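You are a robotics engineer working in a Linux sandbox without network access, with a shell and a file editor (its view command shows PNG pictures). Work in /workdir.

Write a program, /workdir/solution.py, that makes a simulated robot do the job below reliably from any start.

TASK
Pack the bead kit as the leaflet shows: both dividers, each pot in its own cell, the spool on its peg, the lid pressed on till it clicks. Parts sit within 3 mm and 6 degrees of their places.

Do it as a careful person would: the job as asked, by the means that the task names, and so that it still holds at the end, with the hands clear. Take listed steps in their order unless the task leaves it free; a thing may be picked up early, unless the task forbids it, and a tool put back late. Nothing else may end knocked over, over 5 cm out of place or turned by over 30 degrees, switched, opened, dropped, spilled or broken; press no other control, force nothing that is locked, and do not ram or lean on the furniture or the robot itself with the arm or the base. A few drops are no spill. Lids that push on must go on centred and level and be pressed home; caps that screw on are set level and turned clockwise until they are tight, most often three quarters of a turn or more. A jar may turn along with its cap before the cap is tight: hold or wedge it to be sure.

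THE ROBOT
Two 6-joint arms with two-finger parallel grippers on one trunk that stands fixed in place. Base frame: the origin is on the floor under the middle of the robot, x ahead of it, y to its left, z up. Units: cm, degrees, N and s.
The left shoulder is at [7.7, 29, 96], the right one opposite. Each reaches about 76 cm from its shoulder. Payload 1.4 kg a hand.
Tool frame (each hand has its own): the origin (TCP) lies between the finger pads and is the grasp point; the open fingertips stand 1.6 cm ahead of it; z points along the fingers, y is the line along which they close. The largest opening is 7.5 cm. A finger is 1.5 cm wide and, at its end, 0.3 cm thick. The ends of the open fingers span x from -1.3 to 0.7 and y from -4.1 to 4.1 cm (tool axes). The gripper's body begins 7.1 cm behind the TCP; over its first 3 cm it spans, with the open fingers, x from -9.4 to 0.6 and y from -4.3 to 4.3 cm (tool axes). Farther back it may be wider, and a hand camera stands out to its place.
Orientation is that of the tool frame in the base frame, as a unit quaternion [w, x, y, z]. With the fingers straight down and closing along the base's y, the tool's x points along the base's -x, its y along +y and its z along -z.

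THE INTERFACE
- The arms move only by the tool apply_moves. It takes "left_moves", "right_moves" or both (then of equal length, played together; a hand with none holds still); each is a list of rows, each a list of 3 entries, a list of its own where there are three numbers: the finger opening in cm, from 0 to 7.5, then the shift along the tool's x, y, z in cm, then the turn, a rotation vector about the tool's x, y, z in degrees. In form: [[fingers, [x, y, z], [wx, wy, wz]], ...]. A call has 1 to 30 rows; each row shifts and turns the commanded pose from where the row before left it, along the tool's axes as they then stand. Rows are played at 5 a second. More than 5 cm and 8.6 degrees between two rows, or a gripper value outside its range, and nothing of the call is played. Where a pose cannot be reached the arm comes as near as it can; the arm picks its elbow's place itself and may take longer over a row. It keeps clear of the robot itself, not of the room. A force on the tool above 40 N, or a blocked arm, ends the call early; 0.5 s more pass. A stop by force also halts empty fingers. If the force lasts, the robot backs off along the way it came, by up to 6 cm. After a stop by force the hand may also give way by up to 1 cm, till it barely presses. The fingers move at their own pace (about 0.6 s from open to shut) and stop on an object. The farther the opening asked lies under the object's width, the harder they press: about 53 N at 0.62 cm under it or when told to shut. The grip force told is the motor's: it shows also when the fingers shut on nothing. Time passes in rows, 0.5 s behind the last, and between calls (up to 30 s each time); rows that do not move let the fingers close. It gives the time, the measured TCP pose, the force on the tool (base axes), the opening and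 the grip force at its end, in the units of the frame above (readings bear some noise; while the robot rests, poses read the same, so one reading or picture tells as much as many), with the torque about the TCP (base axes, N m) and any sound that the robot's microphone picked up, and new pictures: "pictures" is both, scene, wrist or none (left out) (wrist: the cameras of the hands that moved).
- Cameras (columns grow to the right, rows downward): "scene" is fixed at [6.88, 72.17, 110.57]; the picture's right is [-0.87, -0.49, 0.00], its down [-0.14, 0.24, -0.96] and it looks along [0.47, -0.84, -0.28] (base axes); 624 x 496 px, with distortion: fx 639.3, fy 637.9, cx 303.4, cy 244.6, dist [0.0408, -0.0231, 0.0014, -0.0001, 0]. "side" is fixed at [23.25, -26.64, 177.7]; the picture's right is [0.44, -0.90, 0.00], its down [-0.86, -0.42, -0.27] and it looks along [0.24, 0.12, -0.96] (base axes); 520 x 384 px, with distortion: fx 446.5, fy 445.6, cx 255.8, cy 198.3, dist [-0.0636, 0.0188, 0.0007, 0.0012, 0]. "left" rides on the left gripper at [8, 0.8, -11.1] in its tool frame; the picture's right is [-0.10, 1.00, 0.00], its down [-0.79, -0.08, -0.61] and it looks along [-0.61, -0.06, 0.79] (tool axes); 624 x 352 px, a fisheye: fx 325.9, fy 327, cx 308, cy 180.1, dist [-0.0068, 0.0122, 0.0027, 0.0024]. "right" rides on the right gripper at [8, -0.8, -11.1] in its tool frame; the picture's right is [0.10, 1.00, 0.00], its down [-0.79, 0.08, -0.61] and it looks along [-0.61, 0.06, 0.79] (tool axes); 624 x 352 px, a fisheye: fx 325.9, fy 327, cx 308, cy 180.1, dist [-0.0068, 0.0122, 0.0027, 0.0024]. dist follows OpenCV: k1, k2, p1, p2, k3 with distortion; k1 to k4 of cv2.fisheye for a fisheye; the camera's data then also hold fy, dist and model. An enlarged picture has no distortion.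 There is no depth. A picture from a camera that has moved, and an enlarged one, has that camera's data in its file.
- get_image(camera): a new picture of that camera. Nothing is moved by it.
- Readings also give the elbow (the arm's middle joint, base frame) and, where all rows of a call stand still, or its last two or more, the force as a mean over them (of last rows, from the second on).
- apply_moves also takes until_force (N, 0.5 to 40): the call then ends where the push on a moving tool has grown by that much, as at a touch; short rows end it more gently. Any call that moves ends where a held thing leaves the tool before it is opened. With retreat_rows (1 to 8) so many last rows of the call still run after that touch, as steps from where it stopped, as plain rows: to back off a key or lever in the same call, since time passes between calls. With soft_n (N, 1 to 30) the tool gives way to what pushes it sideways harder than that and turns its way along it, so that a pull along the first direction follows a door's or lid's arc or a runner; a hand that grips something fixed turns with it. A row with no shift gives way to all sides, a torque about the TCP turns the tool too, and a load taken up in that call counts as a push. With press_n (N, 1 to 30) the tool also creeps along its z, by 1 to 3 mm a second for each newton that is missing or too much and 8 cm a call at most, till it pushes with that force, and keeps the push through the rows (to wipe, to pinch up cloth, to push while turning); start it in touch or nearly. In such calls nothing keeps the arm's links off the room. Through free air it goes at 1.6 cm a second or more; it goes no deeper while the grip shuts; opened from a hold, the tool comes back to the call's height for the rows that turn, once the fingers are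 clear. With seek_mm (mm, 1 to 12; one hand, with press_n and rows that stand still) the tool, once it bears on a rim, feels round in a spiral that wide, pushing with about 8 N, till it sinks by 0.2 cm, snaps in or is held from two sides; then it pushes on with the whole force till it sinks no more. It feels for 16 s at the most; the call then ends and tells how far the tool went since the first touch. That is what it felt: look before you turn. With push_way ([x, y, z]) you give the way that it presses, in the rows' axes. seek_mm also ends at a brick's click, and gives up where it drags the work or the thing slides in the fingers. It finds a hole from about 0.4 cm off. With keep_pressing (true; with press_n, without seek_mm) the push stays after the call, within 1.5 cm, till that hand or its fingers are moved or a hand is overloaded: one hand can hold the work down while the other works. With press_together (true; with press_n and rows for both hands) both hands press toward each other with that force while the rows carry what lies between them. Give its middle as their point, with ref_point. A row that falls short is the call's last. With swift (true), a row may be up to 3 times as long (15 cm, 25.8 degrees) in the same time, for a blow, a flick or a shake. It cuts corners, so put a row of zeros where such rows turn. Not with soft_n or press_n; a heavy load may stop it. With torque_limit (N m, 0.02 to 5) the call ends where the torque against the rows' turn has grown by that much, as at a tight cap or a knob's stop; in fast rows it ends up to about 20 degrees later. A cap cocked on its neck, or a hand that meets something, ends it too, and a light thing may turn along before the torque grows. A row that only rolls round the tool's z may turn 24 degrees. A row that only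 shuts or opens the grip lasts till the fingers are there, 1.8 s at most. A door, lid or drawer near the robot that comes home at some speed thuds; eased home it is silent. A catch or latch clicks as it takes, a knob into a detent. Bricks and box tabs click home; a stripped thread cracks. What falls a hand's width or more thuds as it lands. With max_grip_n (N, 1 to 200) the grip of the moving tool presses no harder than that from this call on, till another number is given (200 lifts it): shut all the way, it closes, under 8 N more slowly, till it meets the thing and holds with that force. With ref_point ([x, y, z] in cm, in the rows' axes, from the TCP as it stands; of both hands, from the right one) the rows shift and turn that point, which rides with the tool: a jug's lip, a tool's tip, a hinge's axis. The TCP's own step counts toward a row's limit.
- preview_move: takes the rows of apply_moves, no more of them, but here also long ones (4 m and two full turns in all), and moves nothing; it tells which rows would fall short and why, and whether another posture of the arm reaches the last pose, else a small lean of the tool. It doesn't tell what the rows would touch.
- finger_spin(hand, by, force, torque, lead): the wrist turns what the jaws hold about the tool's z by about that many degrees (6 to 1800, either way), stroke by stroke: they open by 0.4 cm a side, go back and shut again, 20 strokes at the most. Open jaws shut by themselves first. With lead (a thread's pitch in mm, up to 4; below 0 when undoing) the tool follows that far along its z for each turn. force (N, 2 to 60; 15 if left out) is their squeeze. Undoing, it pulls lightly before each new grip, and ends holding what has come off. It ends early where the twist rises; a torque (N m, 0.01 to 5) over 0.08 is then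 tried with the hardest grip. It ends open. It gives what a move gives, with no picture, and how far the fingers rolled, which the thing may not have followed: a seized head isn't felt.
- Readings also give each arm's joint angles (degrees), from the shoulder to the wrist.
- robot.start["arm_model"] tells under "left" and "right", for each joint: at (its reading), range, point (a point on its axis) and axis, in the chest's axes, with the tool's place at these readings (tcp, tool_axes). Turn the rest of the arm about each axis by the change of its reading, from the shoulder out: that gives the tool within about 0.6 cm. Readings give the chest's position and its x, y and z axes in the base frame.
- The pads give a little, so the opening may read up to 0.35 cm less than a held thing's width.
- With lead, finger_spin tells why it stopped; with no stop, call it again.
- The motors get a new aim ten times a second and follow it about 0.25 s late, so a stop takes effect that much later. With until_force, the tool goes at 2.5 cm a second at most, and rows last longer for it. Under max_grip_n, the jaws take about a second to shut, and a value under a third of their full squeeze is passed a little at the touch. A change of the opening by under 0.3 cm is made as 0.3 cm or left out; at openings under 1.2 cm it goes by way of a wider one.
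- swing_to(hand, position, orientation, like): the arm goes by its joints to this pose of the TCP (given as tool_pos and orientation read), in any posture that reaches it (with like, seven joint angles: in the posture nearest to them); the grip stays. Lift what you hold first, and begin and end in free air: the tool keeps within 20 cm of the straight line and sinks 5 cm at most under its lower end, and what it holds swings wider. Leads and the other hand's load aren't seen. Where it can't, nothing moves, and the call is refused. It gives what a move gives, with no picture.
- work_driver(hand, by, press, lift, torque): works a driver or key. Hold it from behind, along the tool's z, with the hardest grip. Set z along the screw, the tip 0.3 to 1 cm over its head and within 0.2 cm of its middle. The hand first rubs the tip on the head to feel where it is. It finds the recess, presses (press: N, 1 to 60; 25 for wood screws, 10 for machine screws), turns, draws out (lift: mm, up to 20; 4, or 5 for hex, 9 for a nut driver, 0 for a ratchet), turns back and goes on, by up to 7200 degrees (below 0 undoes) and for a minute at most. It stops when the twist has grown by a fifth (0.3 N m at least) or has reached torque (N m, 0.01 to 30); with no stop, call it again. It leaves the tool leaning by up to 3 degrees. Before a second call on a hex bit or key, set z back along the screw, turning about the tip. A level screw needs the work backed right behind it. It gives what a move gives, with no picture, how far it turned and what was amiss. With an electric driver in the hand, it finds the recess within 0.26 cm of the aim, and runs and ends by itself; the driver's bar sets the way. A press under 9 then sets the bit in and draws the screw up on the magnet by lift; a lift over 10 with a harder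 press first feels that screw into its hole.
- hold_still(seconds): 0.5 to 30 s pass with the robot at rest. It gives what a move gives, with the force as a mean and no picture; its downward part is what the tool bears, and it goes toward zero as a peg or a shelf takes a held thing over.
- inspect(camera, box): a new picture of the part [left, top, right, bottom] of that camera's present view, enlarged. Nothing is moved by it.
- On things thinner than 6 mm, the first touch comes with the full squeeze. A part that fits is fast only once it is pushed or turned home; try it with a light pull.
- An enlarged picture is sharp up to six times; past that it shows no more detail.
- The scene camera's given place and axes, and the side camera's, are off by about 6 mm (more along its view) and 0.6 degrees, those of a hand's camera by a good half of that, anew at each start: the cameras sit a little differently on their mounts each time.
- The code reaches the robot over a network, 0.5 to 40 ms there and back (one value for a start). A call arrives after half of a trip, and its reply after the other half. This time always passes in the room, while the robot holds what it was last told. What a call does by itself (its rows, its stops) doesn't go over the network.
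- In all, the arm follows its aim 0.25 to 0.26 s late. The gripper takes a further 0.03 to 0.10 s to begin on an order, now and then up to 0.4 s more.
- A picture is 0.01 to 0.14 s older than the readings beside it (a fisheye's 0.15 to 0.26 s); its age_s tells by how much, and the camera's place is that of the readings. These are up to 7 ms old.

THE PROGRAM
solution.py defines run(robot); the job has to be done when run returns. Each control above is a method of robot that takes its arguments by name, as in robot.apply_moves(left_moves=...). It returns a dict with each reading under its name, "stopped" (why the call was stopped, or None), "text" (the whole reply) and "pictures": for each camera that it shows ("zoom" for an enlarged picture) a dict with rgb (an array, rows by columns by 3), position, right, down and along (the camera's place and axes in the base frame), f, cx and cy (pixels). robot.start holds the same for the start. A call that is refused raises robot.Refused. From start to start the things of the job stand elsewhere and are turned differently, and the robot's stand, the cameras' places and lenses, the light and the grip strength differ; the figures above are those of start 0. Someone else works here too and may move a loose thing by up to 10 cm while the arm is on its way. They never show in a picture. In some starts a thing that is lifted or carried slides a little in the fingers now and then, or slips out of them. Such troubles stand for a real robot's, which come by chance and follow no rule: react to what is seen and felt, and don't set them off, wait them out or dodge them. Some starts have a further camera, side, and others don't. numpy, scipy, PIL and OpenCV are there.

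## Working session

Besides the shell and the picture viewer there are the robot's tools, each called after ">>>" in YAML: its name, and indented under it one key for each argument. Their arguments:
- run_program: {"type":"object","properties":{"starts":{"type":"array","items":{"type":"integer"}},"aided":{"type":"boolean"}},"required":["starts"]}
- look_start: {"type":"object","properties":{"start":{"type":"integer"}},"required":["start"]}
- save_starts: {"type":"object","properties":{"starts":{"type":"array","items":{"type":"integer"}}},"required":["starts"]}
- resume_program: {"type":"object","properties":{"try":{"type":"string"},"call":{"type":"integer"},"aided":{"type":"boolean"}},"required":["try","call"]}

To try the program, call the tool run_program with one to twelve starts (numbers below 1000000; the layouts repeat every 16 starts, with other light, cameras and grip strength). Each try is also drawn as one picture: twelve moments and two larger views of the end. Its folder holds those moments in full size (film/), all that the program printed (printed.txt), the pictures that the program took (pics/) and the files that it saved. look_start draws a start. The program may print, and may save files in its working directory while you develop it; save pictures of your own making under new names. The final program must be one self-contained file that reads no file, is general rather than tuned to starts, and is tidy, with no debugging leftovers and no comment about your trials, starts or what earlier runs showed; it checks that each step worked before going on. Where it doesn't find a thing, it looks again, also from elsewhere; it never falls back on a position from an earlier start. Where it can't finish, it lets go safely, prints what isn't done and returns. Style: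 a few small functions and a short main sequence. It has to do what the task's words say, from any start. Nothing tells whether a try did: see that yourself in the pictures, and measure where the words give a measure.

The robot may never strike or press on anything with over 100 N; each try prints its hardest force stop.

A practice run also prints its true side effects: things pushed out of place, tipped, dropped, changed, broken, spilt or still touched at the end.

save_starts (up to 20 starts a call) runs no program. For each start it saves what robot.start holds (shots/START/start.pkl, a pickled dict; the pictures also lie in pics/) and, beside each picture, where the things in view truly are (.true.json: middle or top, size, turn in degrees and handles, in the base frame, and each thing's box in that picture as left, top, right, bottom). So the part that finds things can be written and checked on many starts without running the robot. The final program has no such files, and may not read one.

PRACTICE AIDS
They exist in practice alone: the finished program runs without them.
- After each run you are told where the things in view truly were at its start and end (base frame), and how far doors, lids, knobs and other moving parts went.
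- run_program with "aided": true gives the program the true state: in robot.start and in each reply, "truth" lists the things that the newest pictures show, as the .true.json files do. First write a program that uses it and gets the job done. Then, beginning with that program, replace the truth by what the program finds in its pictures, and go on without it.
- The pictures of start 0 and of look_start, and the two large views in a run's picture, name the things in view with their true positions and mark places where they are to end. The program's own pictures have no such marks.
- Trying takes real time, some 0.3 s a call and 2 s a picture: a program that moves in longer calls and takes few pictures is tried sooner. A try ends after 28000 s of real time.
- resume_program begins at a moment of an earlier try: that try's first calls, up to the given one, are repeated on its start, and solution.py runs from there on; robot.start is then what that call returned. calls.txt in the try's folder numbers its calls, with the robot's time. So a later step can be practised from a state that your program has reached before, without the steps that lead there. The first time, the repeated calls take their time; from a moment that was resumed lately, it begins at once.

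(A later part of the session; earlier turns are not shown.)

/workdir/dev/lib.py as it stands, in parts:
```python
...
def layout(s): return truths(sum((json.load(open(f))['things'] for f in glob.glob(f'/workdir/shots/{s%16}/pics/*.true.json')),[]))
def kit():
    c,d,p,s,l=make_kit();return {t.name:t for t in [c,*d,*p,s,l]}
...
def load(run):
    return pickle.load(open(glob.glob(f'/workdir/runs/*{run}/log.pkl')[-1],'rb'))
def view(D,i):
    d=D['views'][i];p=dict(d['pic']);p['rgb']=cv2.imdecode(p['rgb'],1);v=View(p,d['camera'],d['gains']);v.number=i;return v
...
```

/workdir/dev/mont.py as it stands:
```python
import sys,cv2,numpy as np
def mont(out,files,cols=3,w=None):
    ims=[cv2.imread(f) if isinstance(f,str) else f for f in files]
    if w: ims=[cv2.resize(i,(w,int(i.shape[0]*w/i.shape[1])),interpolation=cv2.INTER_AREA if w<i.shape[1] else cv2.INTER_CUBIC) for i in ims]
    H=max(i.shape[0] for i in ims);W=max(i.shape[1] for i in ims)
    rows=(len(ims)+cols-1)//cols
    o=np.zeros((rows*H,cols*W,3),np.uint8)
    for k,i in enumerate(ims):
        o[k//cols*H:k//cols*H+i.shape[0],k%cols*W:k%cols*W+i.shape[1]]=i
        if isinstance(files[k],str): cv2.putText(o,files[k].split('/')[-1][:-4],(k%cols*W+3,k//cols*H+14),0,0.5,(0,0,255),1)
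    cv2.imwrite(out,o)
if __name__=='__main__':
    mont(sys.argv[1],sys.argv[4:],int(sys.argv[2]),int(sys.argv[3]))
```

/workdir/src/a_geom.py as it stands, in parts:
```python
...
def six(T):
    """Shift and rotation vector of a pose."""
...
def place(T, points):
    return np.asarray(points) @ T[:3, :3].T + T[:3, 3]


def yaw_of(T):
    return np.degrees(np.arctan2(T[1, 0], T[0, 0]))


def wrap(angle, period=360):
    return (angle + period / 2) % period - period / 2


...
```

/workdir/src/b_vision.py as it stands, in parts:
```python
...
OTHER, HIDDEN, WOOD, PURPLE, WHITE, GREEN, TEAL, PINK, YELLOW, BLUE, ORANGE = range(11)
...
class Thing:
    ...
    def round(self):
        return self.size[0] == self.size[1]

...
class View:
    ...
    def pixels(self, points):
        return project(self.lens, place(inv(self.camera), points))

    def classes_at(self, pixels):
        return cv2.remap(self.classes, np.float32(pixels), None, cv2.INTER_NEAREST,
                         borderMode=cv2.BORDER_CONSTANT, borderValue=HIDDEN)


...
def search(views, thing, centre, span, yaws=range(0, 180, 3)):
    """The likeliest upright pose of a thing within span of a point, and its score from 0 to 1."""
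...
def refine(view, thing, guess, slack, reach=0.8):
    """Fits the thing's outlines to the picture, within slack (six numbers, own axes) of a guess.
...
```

```bash
cd /workdir/dev; cat > u9.py <<'EOF'
from lib import *
case=kit()['case']
for s in (4,13):
    D=load('012_start%d'%s);S=D['shots'];v0=view(D,S[0][1])
    g=search([v0],case,layout(s)['case'][:3,3],5,yaw_of(layout(s)['case'])+np.arange(-9,10,3))[0]
    T0,sup=refine(v0,case,g,(2,2,3,6,6,8),2);print(six(T0),sup)
    # rectify on the plane z=1.5 of the case and register
    xs=np.arange(-9,9,.03);ys=np.arange(-6,6,.03)
    def rect(v,h):
        P=place(T0,np.stack(np.broadcast_arrays(xs,ys[:,None],h),-1));px=np.float32(v.pixels(P))
        return cv2.remap(v.rgb[...,2]-v.rgb[...,1]*.3,px,None,cv2.INTER_LINEAR),np.uint8(cv2.erode(np.uint8(v.classes_at(px)!=HIDDEN),np.ones((41,41))))
    prev=None
    for tag,n,q,aim,P in S:
        v=view(D,n);T,sup=refine(v,case,T0,(1,1,.002,.01,.01,4),.4)
        e=inv(P[:3,:3]*1)@(T[:3,3]-T0[:3,3])*10
        d=six(inv(prev[1])@P)*[10,10,10,1,1,1] if prev else np.zeros(6)
        print('%-14s'%tag,'dq',q-prev[0] if prev else q*0,'dtool mm',d[:3].round(1),'| case err mm %5.2f %5.2f yaw %5.2f'%(e[0],e[1],wrap(yaw_of(T)-yaw_of(T0))),'%.2f'%sup);prev=q,P
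EOF
python3 u9.py | sed -E 's/ +/ /g'
```

```text
[ 37.67 5.96 74.44 1.36 -0.93 140.38] 0.975669099756691
settle dq [ 0.00 0.00 0.00 0.00 0.00 -0.00] dtool mm [ 0.00 0.00 0.00] | case err mm 0.00 0.00 yaw -0.00 0.98
still dq [ 0.00 0.00 0.00 0.00 0.00 0.00] dtool mm [-0.00 0.00 0.00] | case err mm 0.01 -0.00 yaw -0.00 0.98
still dq [ 0.00 0.00 0.00 0.00 0.00 0.00] dtool mm [-0.00 0.00 0.00] | case err mm 0.01 -0.01 yaw -0.00 0.98
still dq [ 0.00 0.00 0.00 0.00 0.00 0.00] dtool mm [-0.00 0.00 0.00] | case err mm 0.02 -0.01 yaw -0.00 0.98
pulse 4 1.0 dq [ 0.10 0.04 -0.02 0.17 0.15 0.10] dtool mm [ 0.70 -0.30 0.00] | case err mm 0.22 -0.73 yaw -0.01 0.98
pulse 4 1.0 dq [-0.14 -0.04 0.00 -0.01 0.06 -0.07] dtool mm [-0.10 1.20 -0.30] | case err mm -0.17 0.15 yaw 0.06 0.98
pulse 4 1.3 dq [ 0.02 0.00 -0.00 0.01 0.10 0.01] dtool mm [ 0.00 0.20 0.00] | case err mm -0.20 -0.11 yaw 0.06 0.98
pulse 4 -1.0 dq [ 0.08 0.06 0.00 0.13 -0.41 -0.01] dtool mm [ 0.70 -1.70 0.30] | case err mm 1.00 0.19 yaw -0.07 0.98
pulse 4 -1.0 dq [-0.07 -0.06 0.02 -0.04 -0.47 -0.03] dtool mm [-0.20 -0.90 -0.30] | case err mm 0.12 0.29 yaw -0.02 0.98
pulse 4 -1.3 dq [-0.06 0.01 -0.01 0.05 -0.52 0.02] dtool mm [ 0.20 -1.10 -0.00] | case err mm 0.44 0.79 yaw 0.06 0.97
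pulse 3 1.1 dq [ 0.11 0.03 -0.05 0.45 -0.07 0.06] dtool mm [ 1.70 -1.00 -0.30] | case err mm 0.20 -0.26 yaw 0.01 0.96
pulse 3 1.1 dq [-0.14 -0.01 -0.02 0.39 -0.01 -0.01] dtool mm [ 1.50 0.90 -0.40] | case err mm 0.20 0.72 yaw 0.14 0.93
pulse 3 -1.1 dq [ 0.01 -0.02 0.00 -0.13 0.08 -0.06] dtool mm [-0.60 0.20 -0.00] | case err mm 0.81 0.97 yaw 0.06 0.96
pulse 3 -1.1 dq [ 0.01 -0.06 0.01 -0.13 -0.09 0.00] dtool mm [-0.60 -0.30 -0.20] | case err mm 0.54 0.55 yaw 0.07 0.97
pulse 5 1.2 dq [ 0.02 0.04 0.06 -0.33 -0.00 0.29] dtool mm [-1.00 -0.40 0.70] | case err mm 0.01 0.37 yaw 0.00 0.98
pulse 5 -1.2 dq [-0.02 0.06 -0.01 0.03 -0.01 -0.11] dtool mm [ 0.20 0.20 0.30] | case err mm 0.59 0.43 yaw 0.12 0.97
pulse 0 0.7 dq [ 0.09 -0.03 0.00 0.05 -0.00 -0.08] dtool mm [ 0.10 -0.60 -0.20] | case err mm 0.58 -0.13 yaw -0.06 0.97
pulse 0 0.7 dq [ 0.11 0.01 -0.01 0.03 -0.00 0.00] dtool mm [ 0.10 -0.70 0.00] | case err mm 0.79 -0.31 yaw -0.08 0.96
pulse 0 -0.7 dq [-0.02 -0.02 0.01 -0.02 0.01 0.09] dtool mm [-0.10 0.10 -0.10] | case err mm 0.67 -0.19 yaw 0.03 0.96
pulse 0 -0.7 dq [-0.03 -0.03 0.02 -0.25 -0.01 -0.01] dtool mm [-1.00 0.20 0.10] | case err mm -0.04 -0.47 yaw -0.01 0.97
settle dq [-0.12 0.00 -0.09 -0.25 1.02 -0.16] dtool mm [-1.60 3.90 -0.10] | case err mm 0.43 0.10 yaw 0.01 0.98
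settle dq [ 0.12 -0.14 -0.04 -0.04 -0.12 -0.10] dtool mm [-0.70 -1.10 -1.00] | case err mm 0.17 -0.33 yaw -0.03 0.98
settle dq [-0.02 0.03 0.02 -0.00 0.10 0.05] dtool mm [ 0.20 0.40 0.30] | case err mm 0.08 -0.30 yaw 0.04 0.97
settle dq [-0.09 -0.17 0.00 0.09 -0.19 0.00] dtool mm [ 0.00 0.00 -1.10] | case err mm 0.72 0.20 yaw 0.06 0.97
sink dq [ 0.21 0.76 0.00 -0.08 0.10 0.05] dtool mm [ 1.40 -1.10 4.90] | case err mm 2.43 -1.32 yaw -0.21 0.63
down dq [-0.07 0.80 1.70 -3.11 -0.07 -0.03] dtool mm [-1.10 0.30 13.10] | case err mm 0.82 -0.99 yaw -0.13 0.63
up dq [-0.10 -1.30 -1.72 3.00 0.06 0.00] dtool mm [ -0.70 0.80 -16.20] | case err mm 0.04 0.09 yaw 0.02 0.99
sink dq [-0.03 1.01 -0.00 -0.09 -0.08 -0.02] dtool mm [ 1.90 0.00 6.40] | case err mm 2.74 -0.30 yaw -0.89 0.21
down dq [ 0.07 1.01 1.34 -2.70 0.10 0.03] dtool mm [-1.10 -0.20 12.80] | case err mm 0.02 -0.24 yaw 0.00 0.95
up dq [-0.01 -1.91 -1.36 2.80 0.00 -0.01] dtool mm [ -0.80 0.10 -18.80] | case err mm 0.06 -0.01 yaw 0.01 0.99
sink dq [ 0.08 1.22 -0.09 0.08 -0.01 0.09] dtool mm [ 2.70 -0.60 7.40] | case err mm 3.06 -1.16 yaw -0.19 0.63
down dq [-0.03 1.08 1.30 -2.77 0.00 0.03] dtool mm [-1.40 0.20 13.20] | case err mm 0.24 -0.49 yaw -0.04 0.94
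up dq [-0.09 -2.26 -1.27 2.77 0.02 -0.04] dtool mm [ -1.20 0.70 -20.60] | case err mm 0.18 0.21 yaw 0.04 0.99
[ 35.66 -4.61 74.51 5.78 -5.66 -176.81] 0.9373297002724795
settle dq [ 0.00 0.00 0.00 0.00 0.00 0.00] dtool mm [ 0.00 0.00 0.00] | case err mm 0.00 -0.00 yaw -0.01 0.94
still dq [-0.00 0.01 0.02 0.04 -0.02 -0.00] dtool mm [ 0.30 -0.00 0.10] | case err mm 0.37 -0.05 yaw -0.00 0.95
still dq [ 0.00 -0.03 0.06 -0.03 -0.00 0.00] dtool mm [ 0.10 0.00 0.00] | case err mm 0.42 -0.06 yaw 0.00 0.94
still dq [ 0.00 0.00 0.00 0.00 0.00 0.00] dtool mm [ 0.00 0.00 0.00] | case err mm 0.40 -0.06 yaw -0.00 0.95
pulse 4 1.0 dq [ 0.11 0.02 -0.49 0.49 0.21 0.05] dtool mm [ 0.00 -0.30 -2.00] | case err mm 1.19 -1.07 yaw -0.04 0.91
pulse 4 1.0 dq [-0.14 0.12 -0.30 -0.02 0.17 -0.02] dtool mm [-1.10 1.60 -0.10] | case err mm 1.83 -0.22 yaw 0.29 0.90
pulse 4 1.3 dq [-0.04 -0.01 -0.60 0.11 0.31 -0.02] dtool mm [-2.10 1.30 -2.40] | case err mm -0.89 -0.40 yaw 0.32 0.86
pulse 4 -1.0 dq [-0.05 -0.05 -0.28 0.25 -0.29 -0.02] dtool mm [-0.30 -0.40 -1.60] | case err mm -1.80 0.70 yaw 0.44 0.78
pulse 4 -1.0 dq [ 0.02 0.12 -0.95 0.33 -0.09 0.01] dtool mm [-2.30 -0.40 -2.80] | case err mm -0.66 0.53 yaw 0.36 0.91
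pulse 4 -1.3 dq [-0.03 -0.08 0.71 -0.22 -0.11 -0.01] dtool mm [ 1.90 -0.10 2.10] | case err mm 0.31 1.11 yaw 0.29 0.85
pulse 3 1.1 dq [-0.03 0.21 0.05 -0.33 0.01 -0.01] dtool mm [-0.70 0.30 2.10] | case err mm 0.01 1.65 yaw -0.43 0.55
pulse 3 1.1 dq [ 0.13 -0.10 0.27 0.15 0.04 0.01] dtool mm [ 1.50 -0.90 0.00] | case err mm -3.65 -0.08 yaw 0.04 0.65
pulse 3 -1.1 dq [-0.08 0.23 0.90 -0.54 -0.16 0.01] dtool mm [ 2.10 0.10 5.50] | case err mm 4.48 0.78 yaw -0.19 0.68
pulse 3 -1.1 dq [-0.03 -0.11 1.54 -0.72 0.02 0.03] dtool mm [ 3.30 0.30 5.30] | case err mm 3.14 0.87 yaw 0.10 0.91
pulse 5 1.2 dq [ 0.02 0.02 1.19 -0.54 -0.07 0.29] dtool mm [ 3.00 -0.60 4.90] | case err mm 1.42 0.70 yaw 0.06 0.95
pulse 5 -1.2 dq [ 0.10 0.06 0.18 -0.10 0.09 -0.33] dtool mm [ 0.50 -0.30 1.20] | case err mm 1.96 0.13 yaw 0.05 0.92
pulse 0 0.7 dq [-0.08 0.03 0.63 -0.19 -0.04 0.01] dtool mm [ 2.00 0.50 2.60] | case err mm 2.70 0.92 yaw 0.03 0.92
pulse 0 0.7 dq [ 0.04 0.09 0.58 -0.41 0.04 0.02] dtool mm [ 1.00 -0.20 3.10] | case err mm 1.85 0.83 yaw -0.04 0.97
pulse 0 -0.7 dq [-0.13 0.05 0.37 -0.17 -0.01 -0.01] dtool mm [ 1.00 1.00 1.90] | case err mm 2.19 0.13 yaw -0.21 0.90
pulse 0 -0.7 dq [-0.09 0.02 0.03 -0.11 -0.03 0.03] dtool mm [-0.30 0.60 0.30] | case err mm 1.83 0.29 yaw -0.11 0.88
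settle dq [ 0.17 0.34 -4.17 2.12 -0.10 -0.26] dtool mm [ -8.20 -1.50 -14.30] | case err mm 0.31 0.56 yaw 0.05 0.94
settle dq [-0.10 -0.35 -0.63 0.39 -0.05 0.22] dtool mm [-1.80 0.50 -5.30] | case err mm 0.86 -0.29 yaw -0.09 0.90
settle dq [ 0.37 -0.90 2.70 -1.60 0.19 0.00] dtool mm [ 2.80 -2.50 4.00] | case err mm 1.62 -1.15 yaw -0.16 0.93
settle dq [-0.45 0.03 -1.72 0.95 -0.03 -0.30] dtool mm [-3.30 3.80 -6.80] | case err mm 0.76 -0.37 yaw -0.01 0.86
sink dq [ 0.04 0.18 0.30 -0.38 -0.06 -0.05] dtool mm [ 0.10 -0.50 2.70] | case err mm 0.62 -0.82 yaw -0.07 0.84
down dq [ 0.07 0.39 2.93 -3.15 0.07 0.09] dtool mm [ 0.70 -0.40 16.00] | case err mm 1.21 -1.06 yaw -0.20 0.92
up dq [ 0.09 -0.48 -2.81 3.37 -0.08 0.04] dtool mm [ 0.50 -1.00 -16.50] | case err mm 0.53 -1.98 yaw -0.18 0.94
sink dq [-0.08 1.31 -0.84 0.56 -0.03 -0.09] dtool mm [ 1.80 0.60 6.70] | case err mm -2.14 7.16 yaw -1.27 0.15
down dq [-0.05 1.02 1.76 -2.56 0.01 0.04] dtool mm [-0.60 0.40 16.30] | case err mm 4.14 -0.19 yaw -0.28 0.71
up dq [ 0.04 -1.33 -2.50 3.03 -0.02 -0.04] dtool mm [ -1.10 -0.40 -21.80] | case err mm -2.07 -1.48 yaw 0.15 0.63
sink dq [ 0.05 0.27 1.28 -0.53 0.03 0.02] dtool mm [ 3.90 -0.30 7.10] | case err mm 1.06 -1.15 yaw -0.26 0.91
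down dq [ 0.06 0.42 2.21 -2.69 0.01 0.08] dtool mm [-0.60 -0.50 13.40] | case err mm 2.58 -1.40 yaw -0.13 0.87
up dq [-0.02 -1.02 -3.00 2.63 0.10 -0.01] dtool mm [ -4.20 0.50 -20.90] | case err mm -0.27 -1.30 yaw -0.19 0.94
```

```bash
cd /workdir/dev; cat > u10.py <<'EOF'
from lib import *
D=load('012_start13')
for p in D['plays'][5:34]:
    r=D['calls'][p['call']-1][2]
    print(p['call'],p['by'][:5],'t %.1f'%r['time'],'aim',p['aims'][-1][:4],'aim-q',(p['aims'][-1]-p['q']),r['left_contact_force'],r['left_moment'])
print(D['calls'][22][2]['text']);print(D['calls'][22][1]);print(D['calls'][23][2]['text'][:600])
EOF
python3 u10.py | sed -E 's/ +/ /g' | cut -c1-400
```

```text
8 move t 19.4 aim [ 47.45 64.05 40.89 75.05] aim-q [ 0.08 1.36 -1.49 0.94 0.31 -0.37] [-7.7, 7.4, -0.1] [-0.08, -0.04, 0.01]
9 settl t 22.6 aim [ 47.45 64.05 40.89 75.05] aim-q [-0.07 0.05 0.28 -0.26 -0.01 -0.11] [3.5, -3.3, 1.0] [0.02, 0.05, 0.03]
11 run t 23.5 aim [ 47.45 64.05 40.89 75.05] aim-q [-0.06 0.04 0.25 -0.30 0.01 -0.10] [2.0, -1.4, 0.5] [-0.02, -0.02, 0.02]
13 run t 24.5 aim [ 47.45 64.05 40.89 75.05] aim-q [-0.06 0.07 0.19 -0.27 0.01 -0.10] [0.4, -1.1, 0.8] [0.03, 0.03, 0.0]
15 run t 25.5 aim [ 47.45 64.05 40.89 75.05] aim-q [-0.06 0.07 0.19 -0.27 0.01 -0.10] [0.8, -0.9, 1.0] [0.05, 0.03, -0.03]
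17 run t 26.5 aim [ 47.48 64.01 40.87 75.16] aim-q [-0.15 0.01 0.66 -0.65 -0.22 -0.11] [-9.3, 10.7, -0.9] [-0.07, -0.05, -0.04]
19 run t 27.5 aim [ 47.59 64.03 40.38 75.65] aim-q [ 0.10 -0.09 0.47 -0.14 -0.17 -0.05] [-5.2, 5.7, -0.3] [-0.03, -0.09, 0.0]
21 run t 28.7 aim [ 47.45 64.15 40.08 75.63] aim-q [ 0.00 0.04 0.77 -0.27 -0.31 -0.05] [5.9, -7.8, 1.3] [0.11, 0.01, 0.04]
23 run t 29.6 aim [ 47.40 64.14 39.48 75.75] aim-q [ 0.01 0.08 0.45 -0.41 0.29 -0.04] [-6.5, 7.7, -0.9] [-0.03, -0.01, 0.01]
25 run t 30.7 aim [ 47.35 64.09 39.19 75.99] aim-q [-0.06 -0.09 1.12 -0.49 0.09 -0.07] [4.8, -6.3, 2.0] [0.01, 0.03, 0.01]
27 run t 31.7 aim [ 47.37 64.21 38.24 76.33] aim-q [-0.01 0.11 -0.54 0.06 0.10 -0.05] [-5.1, 4.9, -1.6] [-0.03, -0.01, 0.0]
29 run t 32.7 aim [ 47.34 64.12 38.95 76.11] aim-q [-0.01 -0.18 0.12 0.17 -0.01 -0.05] [8.5, -9.8, -0.6] [0.03, 0.12, 0.02]
31 run t 33.7 aim [ 47.31 64.33 38.99 75.78] aim-q [-0.17 0.13 -0.10 -0.31 -0.05 -0.07] [2.0, -1.9, -0.4] [-0.02, 0.04, 0.0]
33 run t 34.7 aim [ 47.44 64.23 39.26 75.93] aim-q [ 0.04 -0.20 -0.73 0.38 0.15 -0.08] [6.7, -6.6, 0.0] [0.04, 0.04, -0.01]
35 run t 35.7 aim [ 47.36 64.46 40.16 75.39] aim-q [-0.01 0.14 -1.38 0.56 -0.02 -0.09] [-6.3, 6.7, -0.4] [-0.09, -0.08, -0.03]
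37 run t 36.7 aim [ 47.33 64.35 41.70 74.67] aim-q [-0.06 0.01 -1.03 0.38 0.07 -0.36] [0.3, -0.8, -0.6] [0.05, 0.0, 0.01]
39 run t 37.6 aim [ 47.35 64.37 42.89 74.13] aim-q [-0.14 -0.03 -0.01 -0.06 -0.10 0.27] [-3.9, 4.9, 0.4] [0.01, 0.02, -0.05]
41 run t 38.8 aim [ 47.45 64.43 43.07 74.03] aim-q [ 0.04 0.00 -0.46 0.03 0.03 -0.08] [-8.5, 9.8, -2.2] [-0.09, -0.06, 0.0]
43 run t 39.8 aim [ 47.37 64.46 43.69 73.84] aim-q [-0.08 -0.06 -0.41 0.25 -0.04 -0.08] [3.1, -4.0, -0.2] [0.0, 0.0, 0.0]
45 run t 40.8 aim [ 47.41 64.55 44.27 73.43] aim-q [ 0.08 -0.02 -0.20 0.01 -0.00 -0.05] [-0.8, -0.8, -0.3] [-0.01, -0.02, 0.01]
47 run t 41.8 aim [ 47.28 64.60 44.64 73.26] aim-q [ 0.05 0.01 0.14 -0.05 0.02 -0.09] [3.5, -2.5, 0.2] [0.04, -0.02, -0.03]
49 settl t 45.2 aim [ 47.41 64.08 41.06 74.89] aim-q [ 0.01 -0.85 0.73 -0.54 0.02 0.06] [3.5, -5.2, -0.1] [0.06, 0.07, -0.01]
51 settl t 48.4 aim [ 47.44 63.56 41.40 74.67] aim-q [ 0.15 -1.03 1.69 -1.15 0.09 -0.09] [5.1, -4.4, 0.2] [0.03, 0.06, 0.03]
53 settl t 51.7 aim [ 47.54 63.24 42.11 74.21] aim-q [-0.13 -0.44 -0.29 -0.01 -0.05 -0.15] [11.0, -11.9, 0.2] [0.0, 0.11, -0.08]
55 settl t 54.9 aim [ 47.41 63.46 41.21 74.71] aim-q [ 0.19 -0.25 0.52 -0.46 -0.09 0.08] [-4.3, 5.5, -1.8] [-0.05, -0.03, 0.0]
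57 sink t 56.1 aim [ 47.31 64.95 41.12 74.75] aim-q [ 0.05 1.06 0.14 -0.03 0.00 0.06] [4.8, -3.9, 1.2] [0.08, 0.03, -0.01]
59 glide t 57.6 aim [ 47.36 64.29 44.77 70.81] aim-q [ 0.03 0.02 0.86 -0.81 -0.13 -0.08] [3.3, -2.9, 0.8] [0.04, 0.05, -0.02]
61 glide t 59.2 aim [ 47.65 63.34 40.78 75.08] aim-q [ 0.23 -0.45 -0.31 0.08 -0.17 0.27] [-1.6, 1.9, -1.7] [-0.01, -0.02, -0.08]
63 sink t 60.4 aim [ 47.51 65.03 41.53 74.59] aim-q [ 0.17 -0.07 1.28 -0.97 -0.03 0.10] [-10.0, 11.0, 0.2] [-0.02, -0.05, -0.02]
time: 29.6
left_tool_pos: [37.82, -4.42, 83.77]
left_orientation: [0.008, 0.401, 0.916, 0.0]
left_contact_force: [-6.5, 7.7, -0.9]
left_moment: [-0.03, -0.01, 0.01]
left_gripper_width: 0.0
left_grip_force: 37.2
left_joint angles: [47.4, 64.1, 0.0, 39.0, 76.1, 90.4, 0.1]
left_elbow: [23.41, 11.08, 107.51]
right_tool_pos: [29.59, -34.11, 101.75]
right_orientation: [-0.001, 0.089, 0.996, 0.001]
right_contact_force: [-1.0, 0.8, -2.5]
right_moment: [-0.03, -0.05, -0.04]
right_gripper_width: 7.49
right_grip_force: 0.0
right_joint angles: [-10.0, 3.0, 0.0, 93.0, 84.1, 89.9, 0.3]
right_elbow: [9.28, -30.59, 122.4]
left joints allow a turn about the tool's z of: [120.0, -120.0]
chest position: [0.01, 0.0, 96.01]
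chest axes: [[1.0, 0.0, 0.0], [0.0, 1.0, 0.0], [0.0, 0.0, 1.0]]
{'left_moves': [[0, [-0.20795793602641055, -0.16297015608220988, -0.2369078458492453], [0.6930644951621311, -0.496527827019083, -0.026401627099564767]], [0, [-0.00032098803895763695, 0.290359328913226, -0.002543282814983172], [-0.9999993886074614, -0.0011056449355630919, -1.827511484442488e-05]]], 'pictures': 'none'}
2.24 times; it has an f, cx and cy of its own
```

```bash
cd /workdir && ls && wc -l src/*.py dev/*.py && cat build.sh && cat src/a_geom.py src/b_vision.py
```

```text
__pycache__
build.sh
dev
pics
runs
shots
solution.py
src
start0
   60 src/a_geom.py
  212 src/b_vision.py
  169 src/c_arm.py
  115 src/d_hand.py
  385 src/e_job.py
   29 dev/arm.py
   34 dev/base.py
   69 dev/debug.py
   17 dev/fake.py
   11 dev/fr.py
   13 dev/fr2.py
   50 dev/kin.py
   37 dev/lib.py
   13 dev/mont.py
   12 dev/sv.py
   14 dev/t1.py
   12 dev/t10.py
   11 dev/t11.py
   10 dev/t2.py
   15 dev/t3.py
   38 dev/t4.py
   17 dev/t5.py
   24 dev/t6.py
   17 dev/t7.py
    5 dev/t8.py
   10 dev/t9.py
   18 dev/tab.py
   11 dev/u1.py
    6 dev/u10.py
   14 dev/u2.py
   26 dev/u3.py
   16 dev/u4.py
    8 dev/u5.py
   30 dev/u6.py
    5 dev/u7.py
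   10 dev/u8.py
   17 dev/u9.py
   82 dev/vis.py
   22 dev/x1.py
   29 dev/x2.py
 1693 total
#!/bin/sh
cd /workdir; cat src/*.py $1 dev/debug.py > solution.py; python3 -m py_compile solution.py
"""Packs the bead kit: long divider, short divider, four pots, spool, lid.

Lengths are in cm and angles in degrees. A pose is a 4 x 4 matrix. A thing's own frame lies in the
middle of its underside; the case's x runs from the peg to the pots.
"""
from dataclasses import dataclass

import cv2
import numpy as np
from numpy.linalg import inv, norm
from scipy.optimize import least_squares


class Trouble(Exception):
    """A step did not work."""


# ---------------------------------------------------------------- geometry

def pose(x=0.0, y=0.0, z=0.0, rx=0.0, ry=0.0, rz=0.0):
    """The pose with this shift and rotation vector."""
    T = np.eye(4)
    T[:3, :3] = cv2.Rodrigues(np.radians([rx, ry, rz], dtype=float))[0]
    T[:3, 3] = x, y, z
    return T


def six(T):
    """Shift and rotation vector of a pose."""
    R = T[:3, :3]
    sine = np.array([R[2, 1] - R[1, 2], R[0, 2] - R[2, 0], R[1, 0] - R[0, 1]]) / 2
    angle = np.arctan2(norm(sine), (np.trace(R) - 1) / 2)
    turn = sine * angle / max(norm(sine), 1e-12) if angle < 3 else cv2.Rodrigues(R.copy())[0].ravel()
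    return np.r_[T[:3, 3], np.degrees(turn)]


def place(T, points):
    return np.asarray(points) @ T[:3, :3].T + T[:3, 3]


def yaw_of(T):
    return np.degrees(np.arctan2(T[1, 0], T[0, 0]))


def wrap(angle, period=360):
    return (angle + period / 2) % period - period / 2


def tool(x, y, z, yaw, pitch=0.0):
    """A tool pose with level jaws: the fingers point down, and by pitch toward the heading yaw."""
    return pose(x, y, z, rz=yaw) @ pose(ry=180 - pitch)


def prism(length, width, bottom, top, radius=0.01, x=0.0):
    """Corner points of an upright box with rounded sides; a cylinder if the radius is half the width."""
    count = 3 + int(4 * radius)
    angle = np.radians(np.concatenate([np.linspace(a, a + 90, count) for a in (0, 90, 180, 270)]))
    corner = np.repeat([[1, 1], [-1, 1], [-1, -1], [1, -1]], count, axis=0)
    xy = corner * [length / 2 - radius, width / 2 - radius] + radius * np.c_[np.cos(angle), np.sin(angle)]
    return np.vstack([np.c_[xy + [x, 0], np.full(len(xy), z)] for z in (bottom, top)])


# ---------------------------------------------------------------- the kit

TABLE = 74.0
WOOD_RGB = (180, 150, 105)
OTHER, HIDDEN, WOOD, PURPLE, WHITE, GREEN, TEAL, PINK, YELLOW, BLUE, ORANGE = range(11)
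COLOURS = [  # the ranges of hue, saturation and brightness; a later line overrules an earlier one
    (WOOD, 22, 48, 0.27, 0.66, 60, 999), (PURPLE, -60, 16, 0.14, 0.34, 60, 160), (WHITE, -30, 200, 0, 0.27, 165, 999),
    (PURPLE, 254, 300, 0.14, 1, 60, 999), (GREEN, 70, 125, 0.35, 1, 60, 999), (TEAL, 150, 188, 0.4, 1, 45, 999),
    (PINK, -32, 2, 0.3, 1, 150, 999), (YELLOW, 41, 66, 0.52, 1, 150, 999), (BLUE, 194, 222, 0.36, 1, 120, 999),
    (ORANGE, 14, 31, 0.56, 1, 160, 999)]
CONTENTS = (GREEN, TEAL, PINK, YELLOW, BLUE, ORANGE)


@dataclass(eq=False)
class Thing:
    name: str
    size: tuple  # length, width, height
    layers: list  # for the search: (height, colours) at which the footprint shows
    shapes: list  # for the fit: (colour, corner points) of convex parts
    grips: list  # where the finger pads may take it: (x, y, z, yaw, width)
    seat: tuple = (0, 0, 0, 0)  # its place in the case: x, y, z, yaw
    pose: np.ndarray = None  # where it was last seen

    @property
    def round(self):
        return self.size[0] == self.size[1]

    def blind(self, points):
        """Where the outline is of no use: at the case's label."""
        x, y, z = points.T
        return (self.name == 'case') & (abs(x) < 4.2) & (y < -4) & (z < 1)

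    def turned(self, T):
        """The poses in which it looks the same as at T."""
        return [T @ pose(rz=turn) for turn in range(0, 360, 15 if self.round else 360 if self.name == 'case' else 180)]


def divider(name, length, colour, yaw, off_centre):
    return Thing(name, (length, 0.3, 2.4), [(2.3, [colour])], [(colour, prism(length, 0.3, 0, 2.4))],
                 [(-off_centre, 0, 1.85, 0, 0.3)], (3, 0, 0.2, yaw))


def pot(name, colour, x, y):
    return Thing(name, (3.8, 3.8, 4.2), [(4.2, [colour]), (3.4, [colour])], [(colour, prism(3.8, 3.8, 3.3, 4.17, 1.9))],
                 [(0, 0, 3.85, 0, 3.8)], (3 + 2.57 * x, 2.27 * y, 0.2, 0))


def make_kit():
    case = Thing('case', (16.6, 9.4, 3), [(3, [PURPLE, *CONTENTS]), (0.1, [PURPLE, *CONTENTS])],
                 [(PURPLE, np.vstack([prism(16.6, 9.4, 0.1, 2.9, 0.3), prism(16.4, 9.2, 0, 3, 0.2)])),
                  (None, prism(0.3, 8.2, 2.8, 2.8, x=-2.15))],
                 [(0, y, 2.2, yaw, 0.3) for y in (-4.55, 4.55) for yaw in (0, 180)]
                 + [(-2.15, y, 2, yaw, 0.3) for y in (-1.5, 1.5) for yaw in (90, 270)])
    dividers = [divider('long divider', 9.9, WHITE, 0, 0), divider('short divider', 8.7, GREEN, 90, -1.3)]
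    pots = [pot('pink pot', PINK, -1, 1), pot('yellow pot', YELLOW, 1, 1),
            pot('blue pot', BLUE, -1, -1), pot('orange pot', ORANGE, 1, -1)]
    spool = Thing('spool', (4.6, 4.6, 4), [(4, [WHITE]), (4, [WHITE]), (0.4, [TEAL])],
                  [(WHITE, prism(4.6, 4.6, 3.78, 4, 2.3)), (TEAL, prism(4.34, 4.34, 0.22, 3.78, 2.17))],
                  [(0, 0, 3.7, 0, 4.6)], (-5.15, 0, 0.2, 0))
    lid = Thing('lid', (17.2, 10, 5.4), [(0.6, [PURPLE])],
                [(PURPLE, prism(17.2, 10, 0, 0.85, 0.05)), (PURPLE, prism(6.2, 1.25, 4.55, 5.35, 0.15))],
                [(0, 0, 4.7, 0, 1.25), (0, 0, 4.7, 90, 6.2)], (0, 0, 2.2, 0))
    return case, dividers, pots, spool, lid


# ---------------------------------------------------------------- pictures

def white_balance(rgb):
    """The gains that give the table top its standard colour."""
    hue, saturation, value = cv2.split(cv2.cvtColor(np.float32(rgb), cv2.COLOR_RGB2HSV))
    wood = (abs(hue - 36) < 19) & (abs(saturation - 0.45) < 0.22) & (value > 70)
    return np.float32(WOOD_RGB / np.median(rgb[wood], axis=0))


def project(lens, points):
    """Pixels of points that are given in the camera's frame."""
    off_axis = norm(points[..., :2], axis=-1, keepdims=True) + 1e-9
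    angle = np.arctan2(off_axis, points[..., 2:])
    if lens.get('model') == 'fisheye':
        radius = angle * np.polyval([*lens['dist'][::-1], 1], angle ** 2)
    else:
        radius = np.tan(np.minimum(angle, 1.55))
    return points[..., :2] / off_axis * radius * [lens['f'], lens.get('fy', lens['f'])] + [lens['cx'], lens['cy']]


class View:
    """A picture, the colour class of each pixel, and the pose of the camera that took it."""

    def __init__(self, picture, camera, gains):
        self.lens, self.camera = picture, camera
        self.rgb = cv2.GaussianBlur(np.float32(picture['rgb']) * gains, (0, 0), 0.7)
        hue, saturation, value = cv2.split(cv2.cvtColor(self.rgb, cv2.COLOR_RGB2HSV))
        self.classes = np.zeros(hue.shape, np.uint8)
        for colour, first, last, pale, deep, dim, bright in COLOURS:
            self.classes[((hue - first) % 360 < last - first) & (saturation >= pale) & (saturation <= deep)
                         & (value > dim) & (value < bright)] = colour
        self.classes[(value < 85) & (value * saturation < 30) & (self.classes != PURPLE)] = HIDDEN

    def pixels(self, points):
        return project(self.lens, place(inv(self.camera), points))

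    def classes_at(self, pixels):
        return cv2.remap(self.classes, np.float32(pixels), None, cv2.INTER_NEAREST,
                         borderMode=cv2.BORDER_CONSTANT, borderValue=HIDDEN)


def evidence(views, layers, xs, ys):
    """A map from above: 1 where the layers show their colours, -1 where they don't, -0.5 where hidden."""
    total, seen = 0.0, 0.0
    for view in views:
        for height, colours in layers:
            classes = view.classes_at(view.pixels(np.stack(np.broadcast_arrays(xs, ys[:, None], height), axis=-1)))
            total = total + 2.0 * np.isin(classes, colours) - (classes != HIDDEN)
            seen = seen + (classes != HIDDEN)
    return np.float32((total - 0.5 * np.maximum(len(layers) - seen, 0)) / np.maximum(seen, len(layers)))


def template(thing, yaw, cell):
    """Weights that favour the thing's footprint and count against what lies around it."""
    length, width, _ = thing.size
    steps = cell * np.arange(-int((np.hypot(length, width) / 2 + 1.5) / cell), 0.5)
    steps = np.r_[steps, -steps[-2::-1]]
    x, y = np.moveaxis(place(pose(rz=-yaw), np.stack(np.broadcast_arrays(steps, steps[:, None], 0), axis=-1)), -1, 0)[:2]
    beyond = np.hypot(x, y) - length / 2 if thing.round else np.maximum(abs(x) - length / 2, abs(y) - width / 2)
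    inside = (beyond < 0.05) & (beyond > (-0.55 if thing.name == 'lid' else -10))
    around = (beyond > 0.2) & (beyond < 1.2) | (beyond < -1.2) & (beyond > -2.5) & ~inside
    return np.float32(inside / inside.sum() - around / around.sum()) / 2


def search(views, thing, centre, span, yaws=range(0, 180, 3)):
    """The likeliest upright pose of a thing within span of a point, and its score from 0 to 1."""
    cell, border = 0.2, thing.size[0] / 2 + 2
    xs, ys = (c + np.arange(-s - border, s + border, cell) for c, s in zip(centre, np.broadcast_to(span, 2)))
    picture = evidence(views, [(centre[2] + height, colours) for height, colours in thing.layers], xs, ys)
    best, cut = (None, -1.0), int(border / cell)
    for yaw in [0] if thing.round else yaws:
        scores = cv2.filter2D(picture, -1, template(thing, yaw, cell))[cut:-cut, cut:-cut]
        _, score, _, (column, row) = cv2.minMaxLoc(scores)
        if score > best[1]:
            best = pose(xs[column + cut], ys[row + cut], centre[2], rz=yaw), score
    return best


def outline(view, T, corners):
    """Points along the outline of a convex part, with their outward directions in the picture."""
    pixels = view.pixels(place(T, corners))
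    hull = cv2.convexHull(np.float32(pixels), returnPoints=False).ravel()
    points, normals = [], []
    for a, b in zip(hull, np.roll(hull, -1)):
        dx, dy = pixels[b] - pixels[a]
        count = int(min(150, np.hypot(dx, dy) / 4 + 0.8))
        points += [corners[a] + (k + 0.5) / count * (corners[b] - corners[a]) for k in range(count)]
        normals += [np.array([dy, -dx]) / (np.hypot(dx, dy) + 1e-9)] * count
    return np.array(points), np.array(normals)


def find_edges(view, pixels, normals, reach, colour):
    """How far out along each normal the colour ends (nan: nowhere). Colour None: a lit purple face."""
    steps = np.arange(-reach - 4, reach + 4.1, 0.5)
    lines = np.float32(pixels[:, None] + normals[:, None] * steps[:, None])
    classes, rgb = view.classes_at(lines), cv2.remap(view.rgb, lines, None, cv2.INTER_LINEAR)
    change = rgb[:, 7:-9] - rgb[:, 9:-7]
    if colour is None:
        inside = outside = classes == PURPLE
        contrast = change.mean(axis=-1)
    else:
        inside = classes == colour
        outside = ~inside & ~np.isin(classes, [HIDDEN, *CONTENTS * (colour == PURPLE)])
        contrast = norm(change, axis=-1)
    score = contrast * (inside[:, 3:-13] & inside[:, 5:-11] & outside[:, 12:-4] & outside[:, 16:])
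    rows, best = np.arange(len(pixels))[:, None], score.argmax(axis=1)[:, None]
    near = np.clip(best + np.arange(-2, 3), 0, score.shape[1] - 1)
    weight = contrast[rows, near] - contrast[rows, near].min(axis=1, keepdims=True) + 1e-6
    return np.where(score.max(axis=1) > 6, (weight * steps[8:-8][near]).sum(axis=1) / weight.sum(axis=1), np.nan)


def refine(view, thing, guess, slack, reach=0.8):
    """Fits the thing's outlines to the picture, within slack (six numbers, own axes) of a guess.

    Returns the pose and the share of the visible outline that the picture bears out.
    """
    shift, support = np.zeros(6), 0.0
    scale = view.lens['f'] / norm(guess[:3, 3] - view.camera[:3, 3])
    for reach in np.geomspace(reach, max(0.06, 2 / scale), 9):
        T, found = guess @ pose(*shift), []
        for colour, corners in thing.shapes:
            if colour is not None or reach < 0.3:
                points, normals = outline(view, T, corners)
                keep = ~thing.blind(points)
                points, normals = points[keep], normals[keep]
                pixels = view.pixels(place(T, points))
                visible = (view.classes_at(pixels[:, None] + normals[:, None] * [[-2], [4]]) != HIDDEN).all(axis=1)
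                found.append((points, normals, pixels, find_edges(view, pixels, normals, reach * scale, colour), visible))
        points, normals, pixels, out, visible = map(np.concatenate, zip(*found))
        good = np.isfinite(out)
        if good.sum() < 12:
            return guess, 0.0
        points, normals, edge = points[good], normals[good], (pixels + normals * out[:, None])[good]

        def misses(shift):
            return ((view.pixels(place(guess @ pose(*shift), points)) - edge) * normals).sum(axis=1) / (scale * reach / 3)

        for _ in range(3):
            miss = misses(shift)
            slope = np.transpose([(misses(shift + step) - miss) / 0.01 for step in 0.01 * np.eye(6)])
            weighted = slope.T * 200 / len(miss) / (1 + miss ** 2)
            shift = shift - np.linalg.solve(weighted @ slope + np.diag(1 / np.square(slack)),
                                            weighted @ miss + shift / np.square(slack))
        support = np.sum(abs(misses(shift)) < 2) / max(visible.sum(), 40)
    return guess @ pose(*shift), support
```

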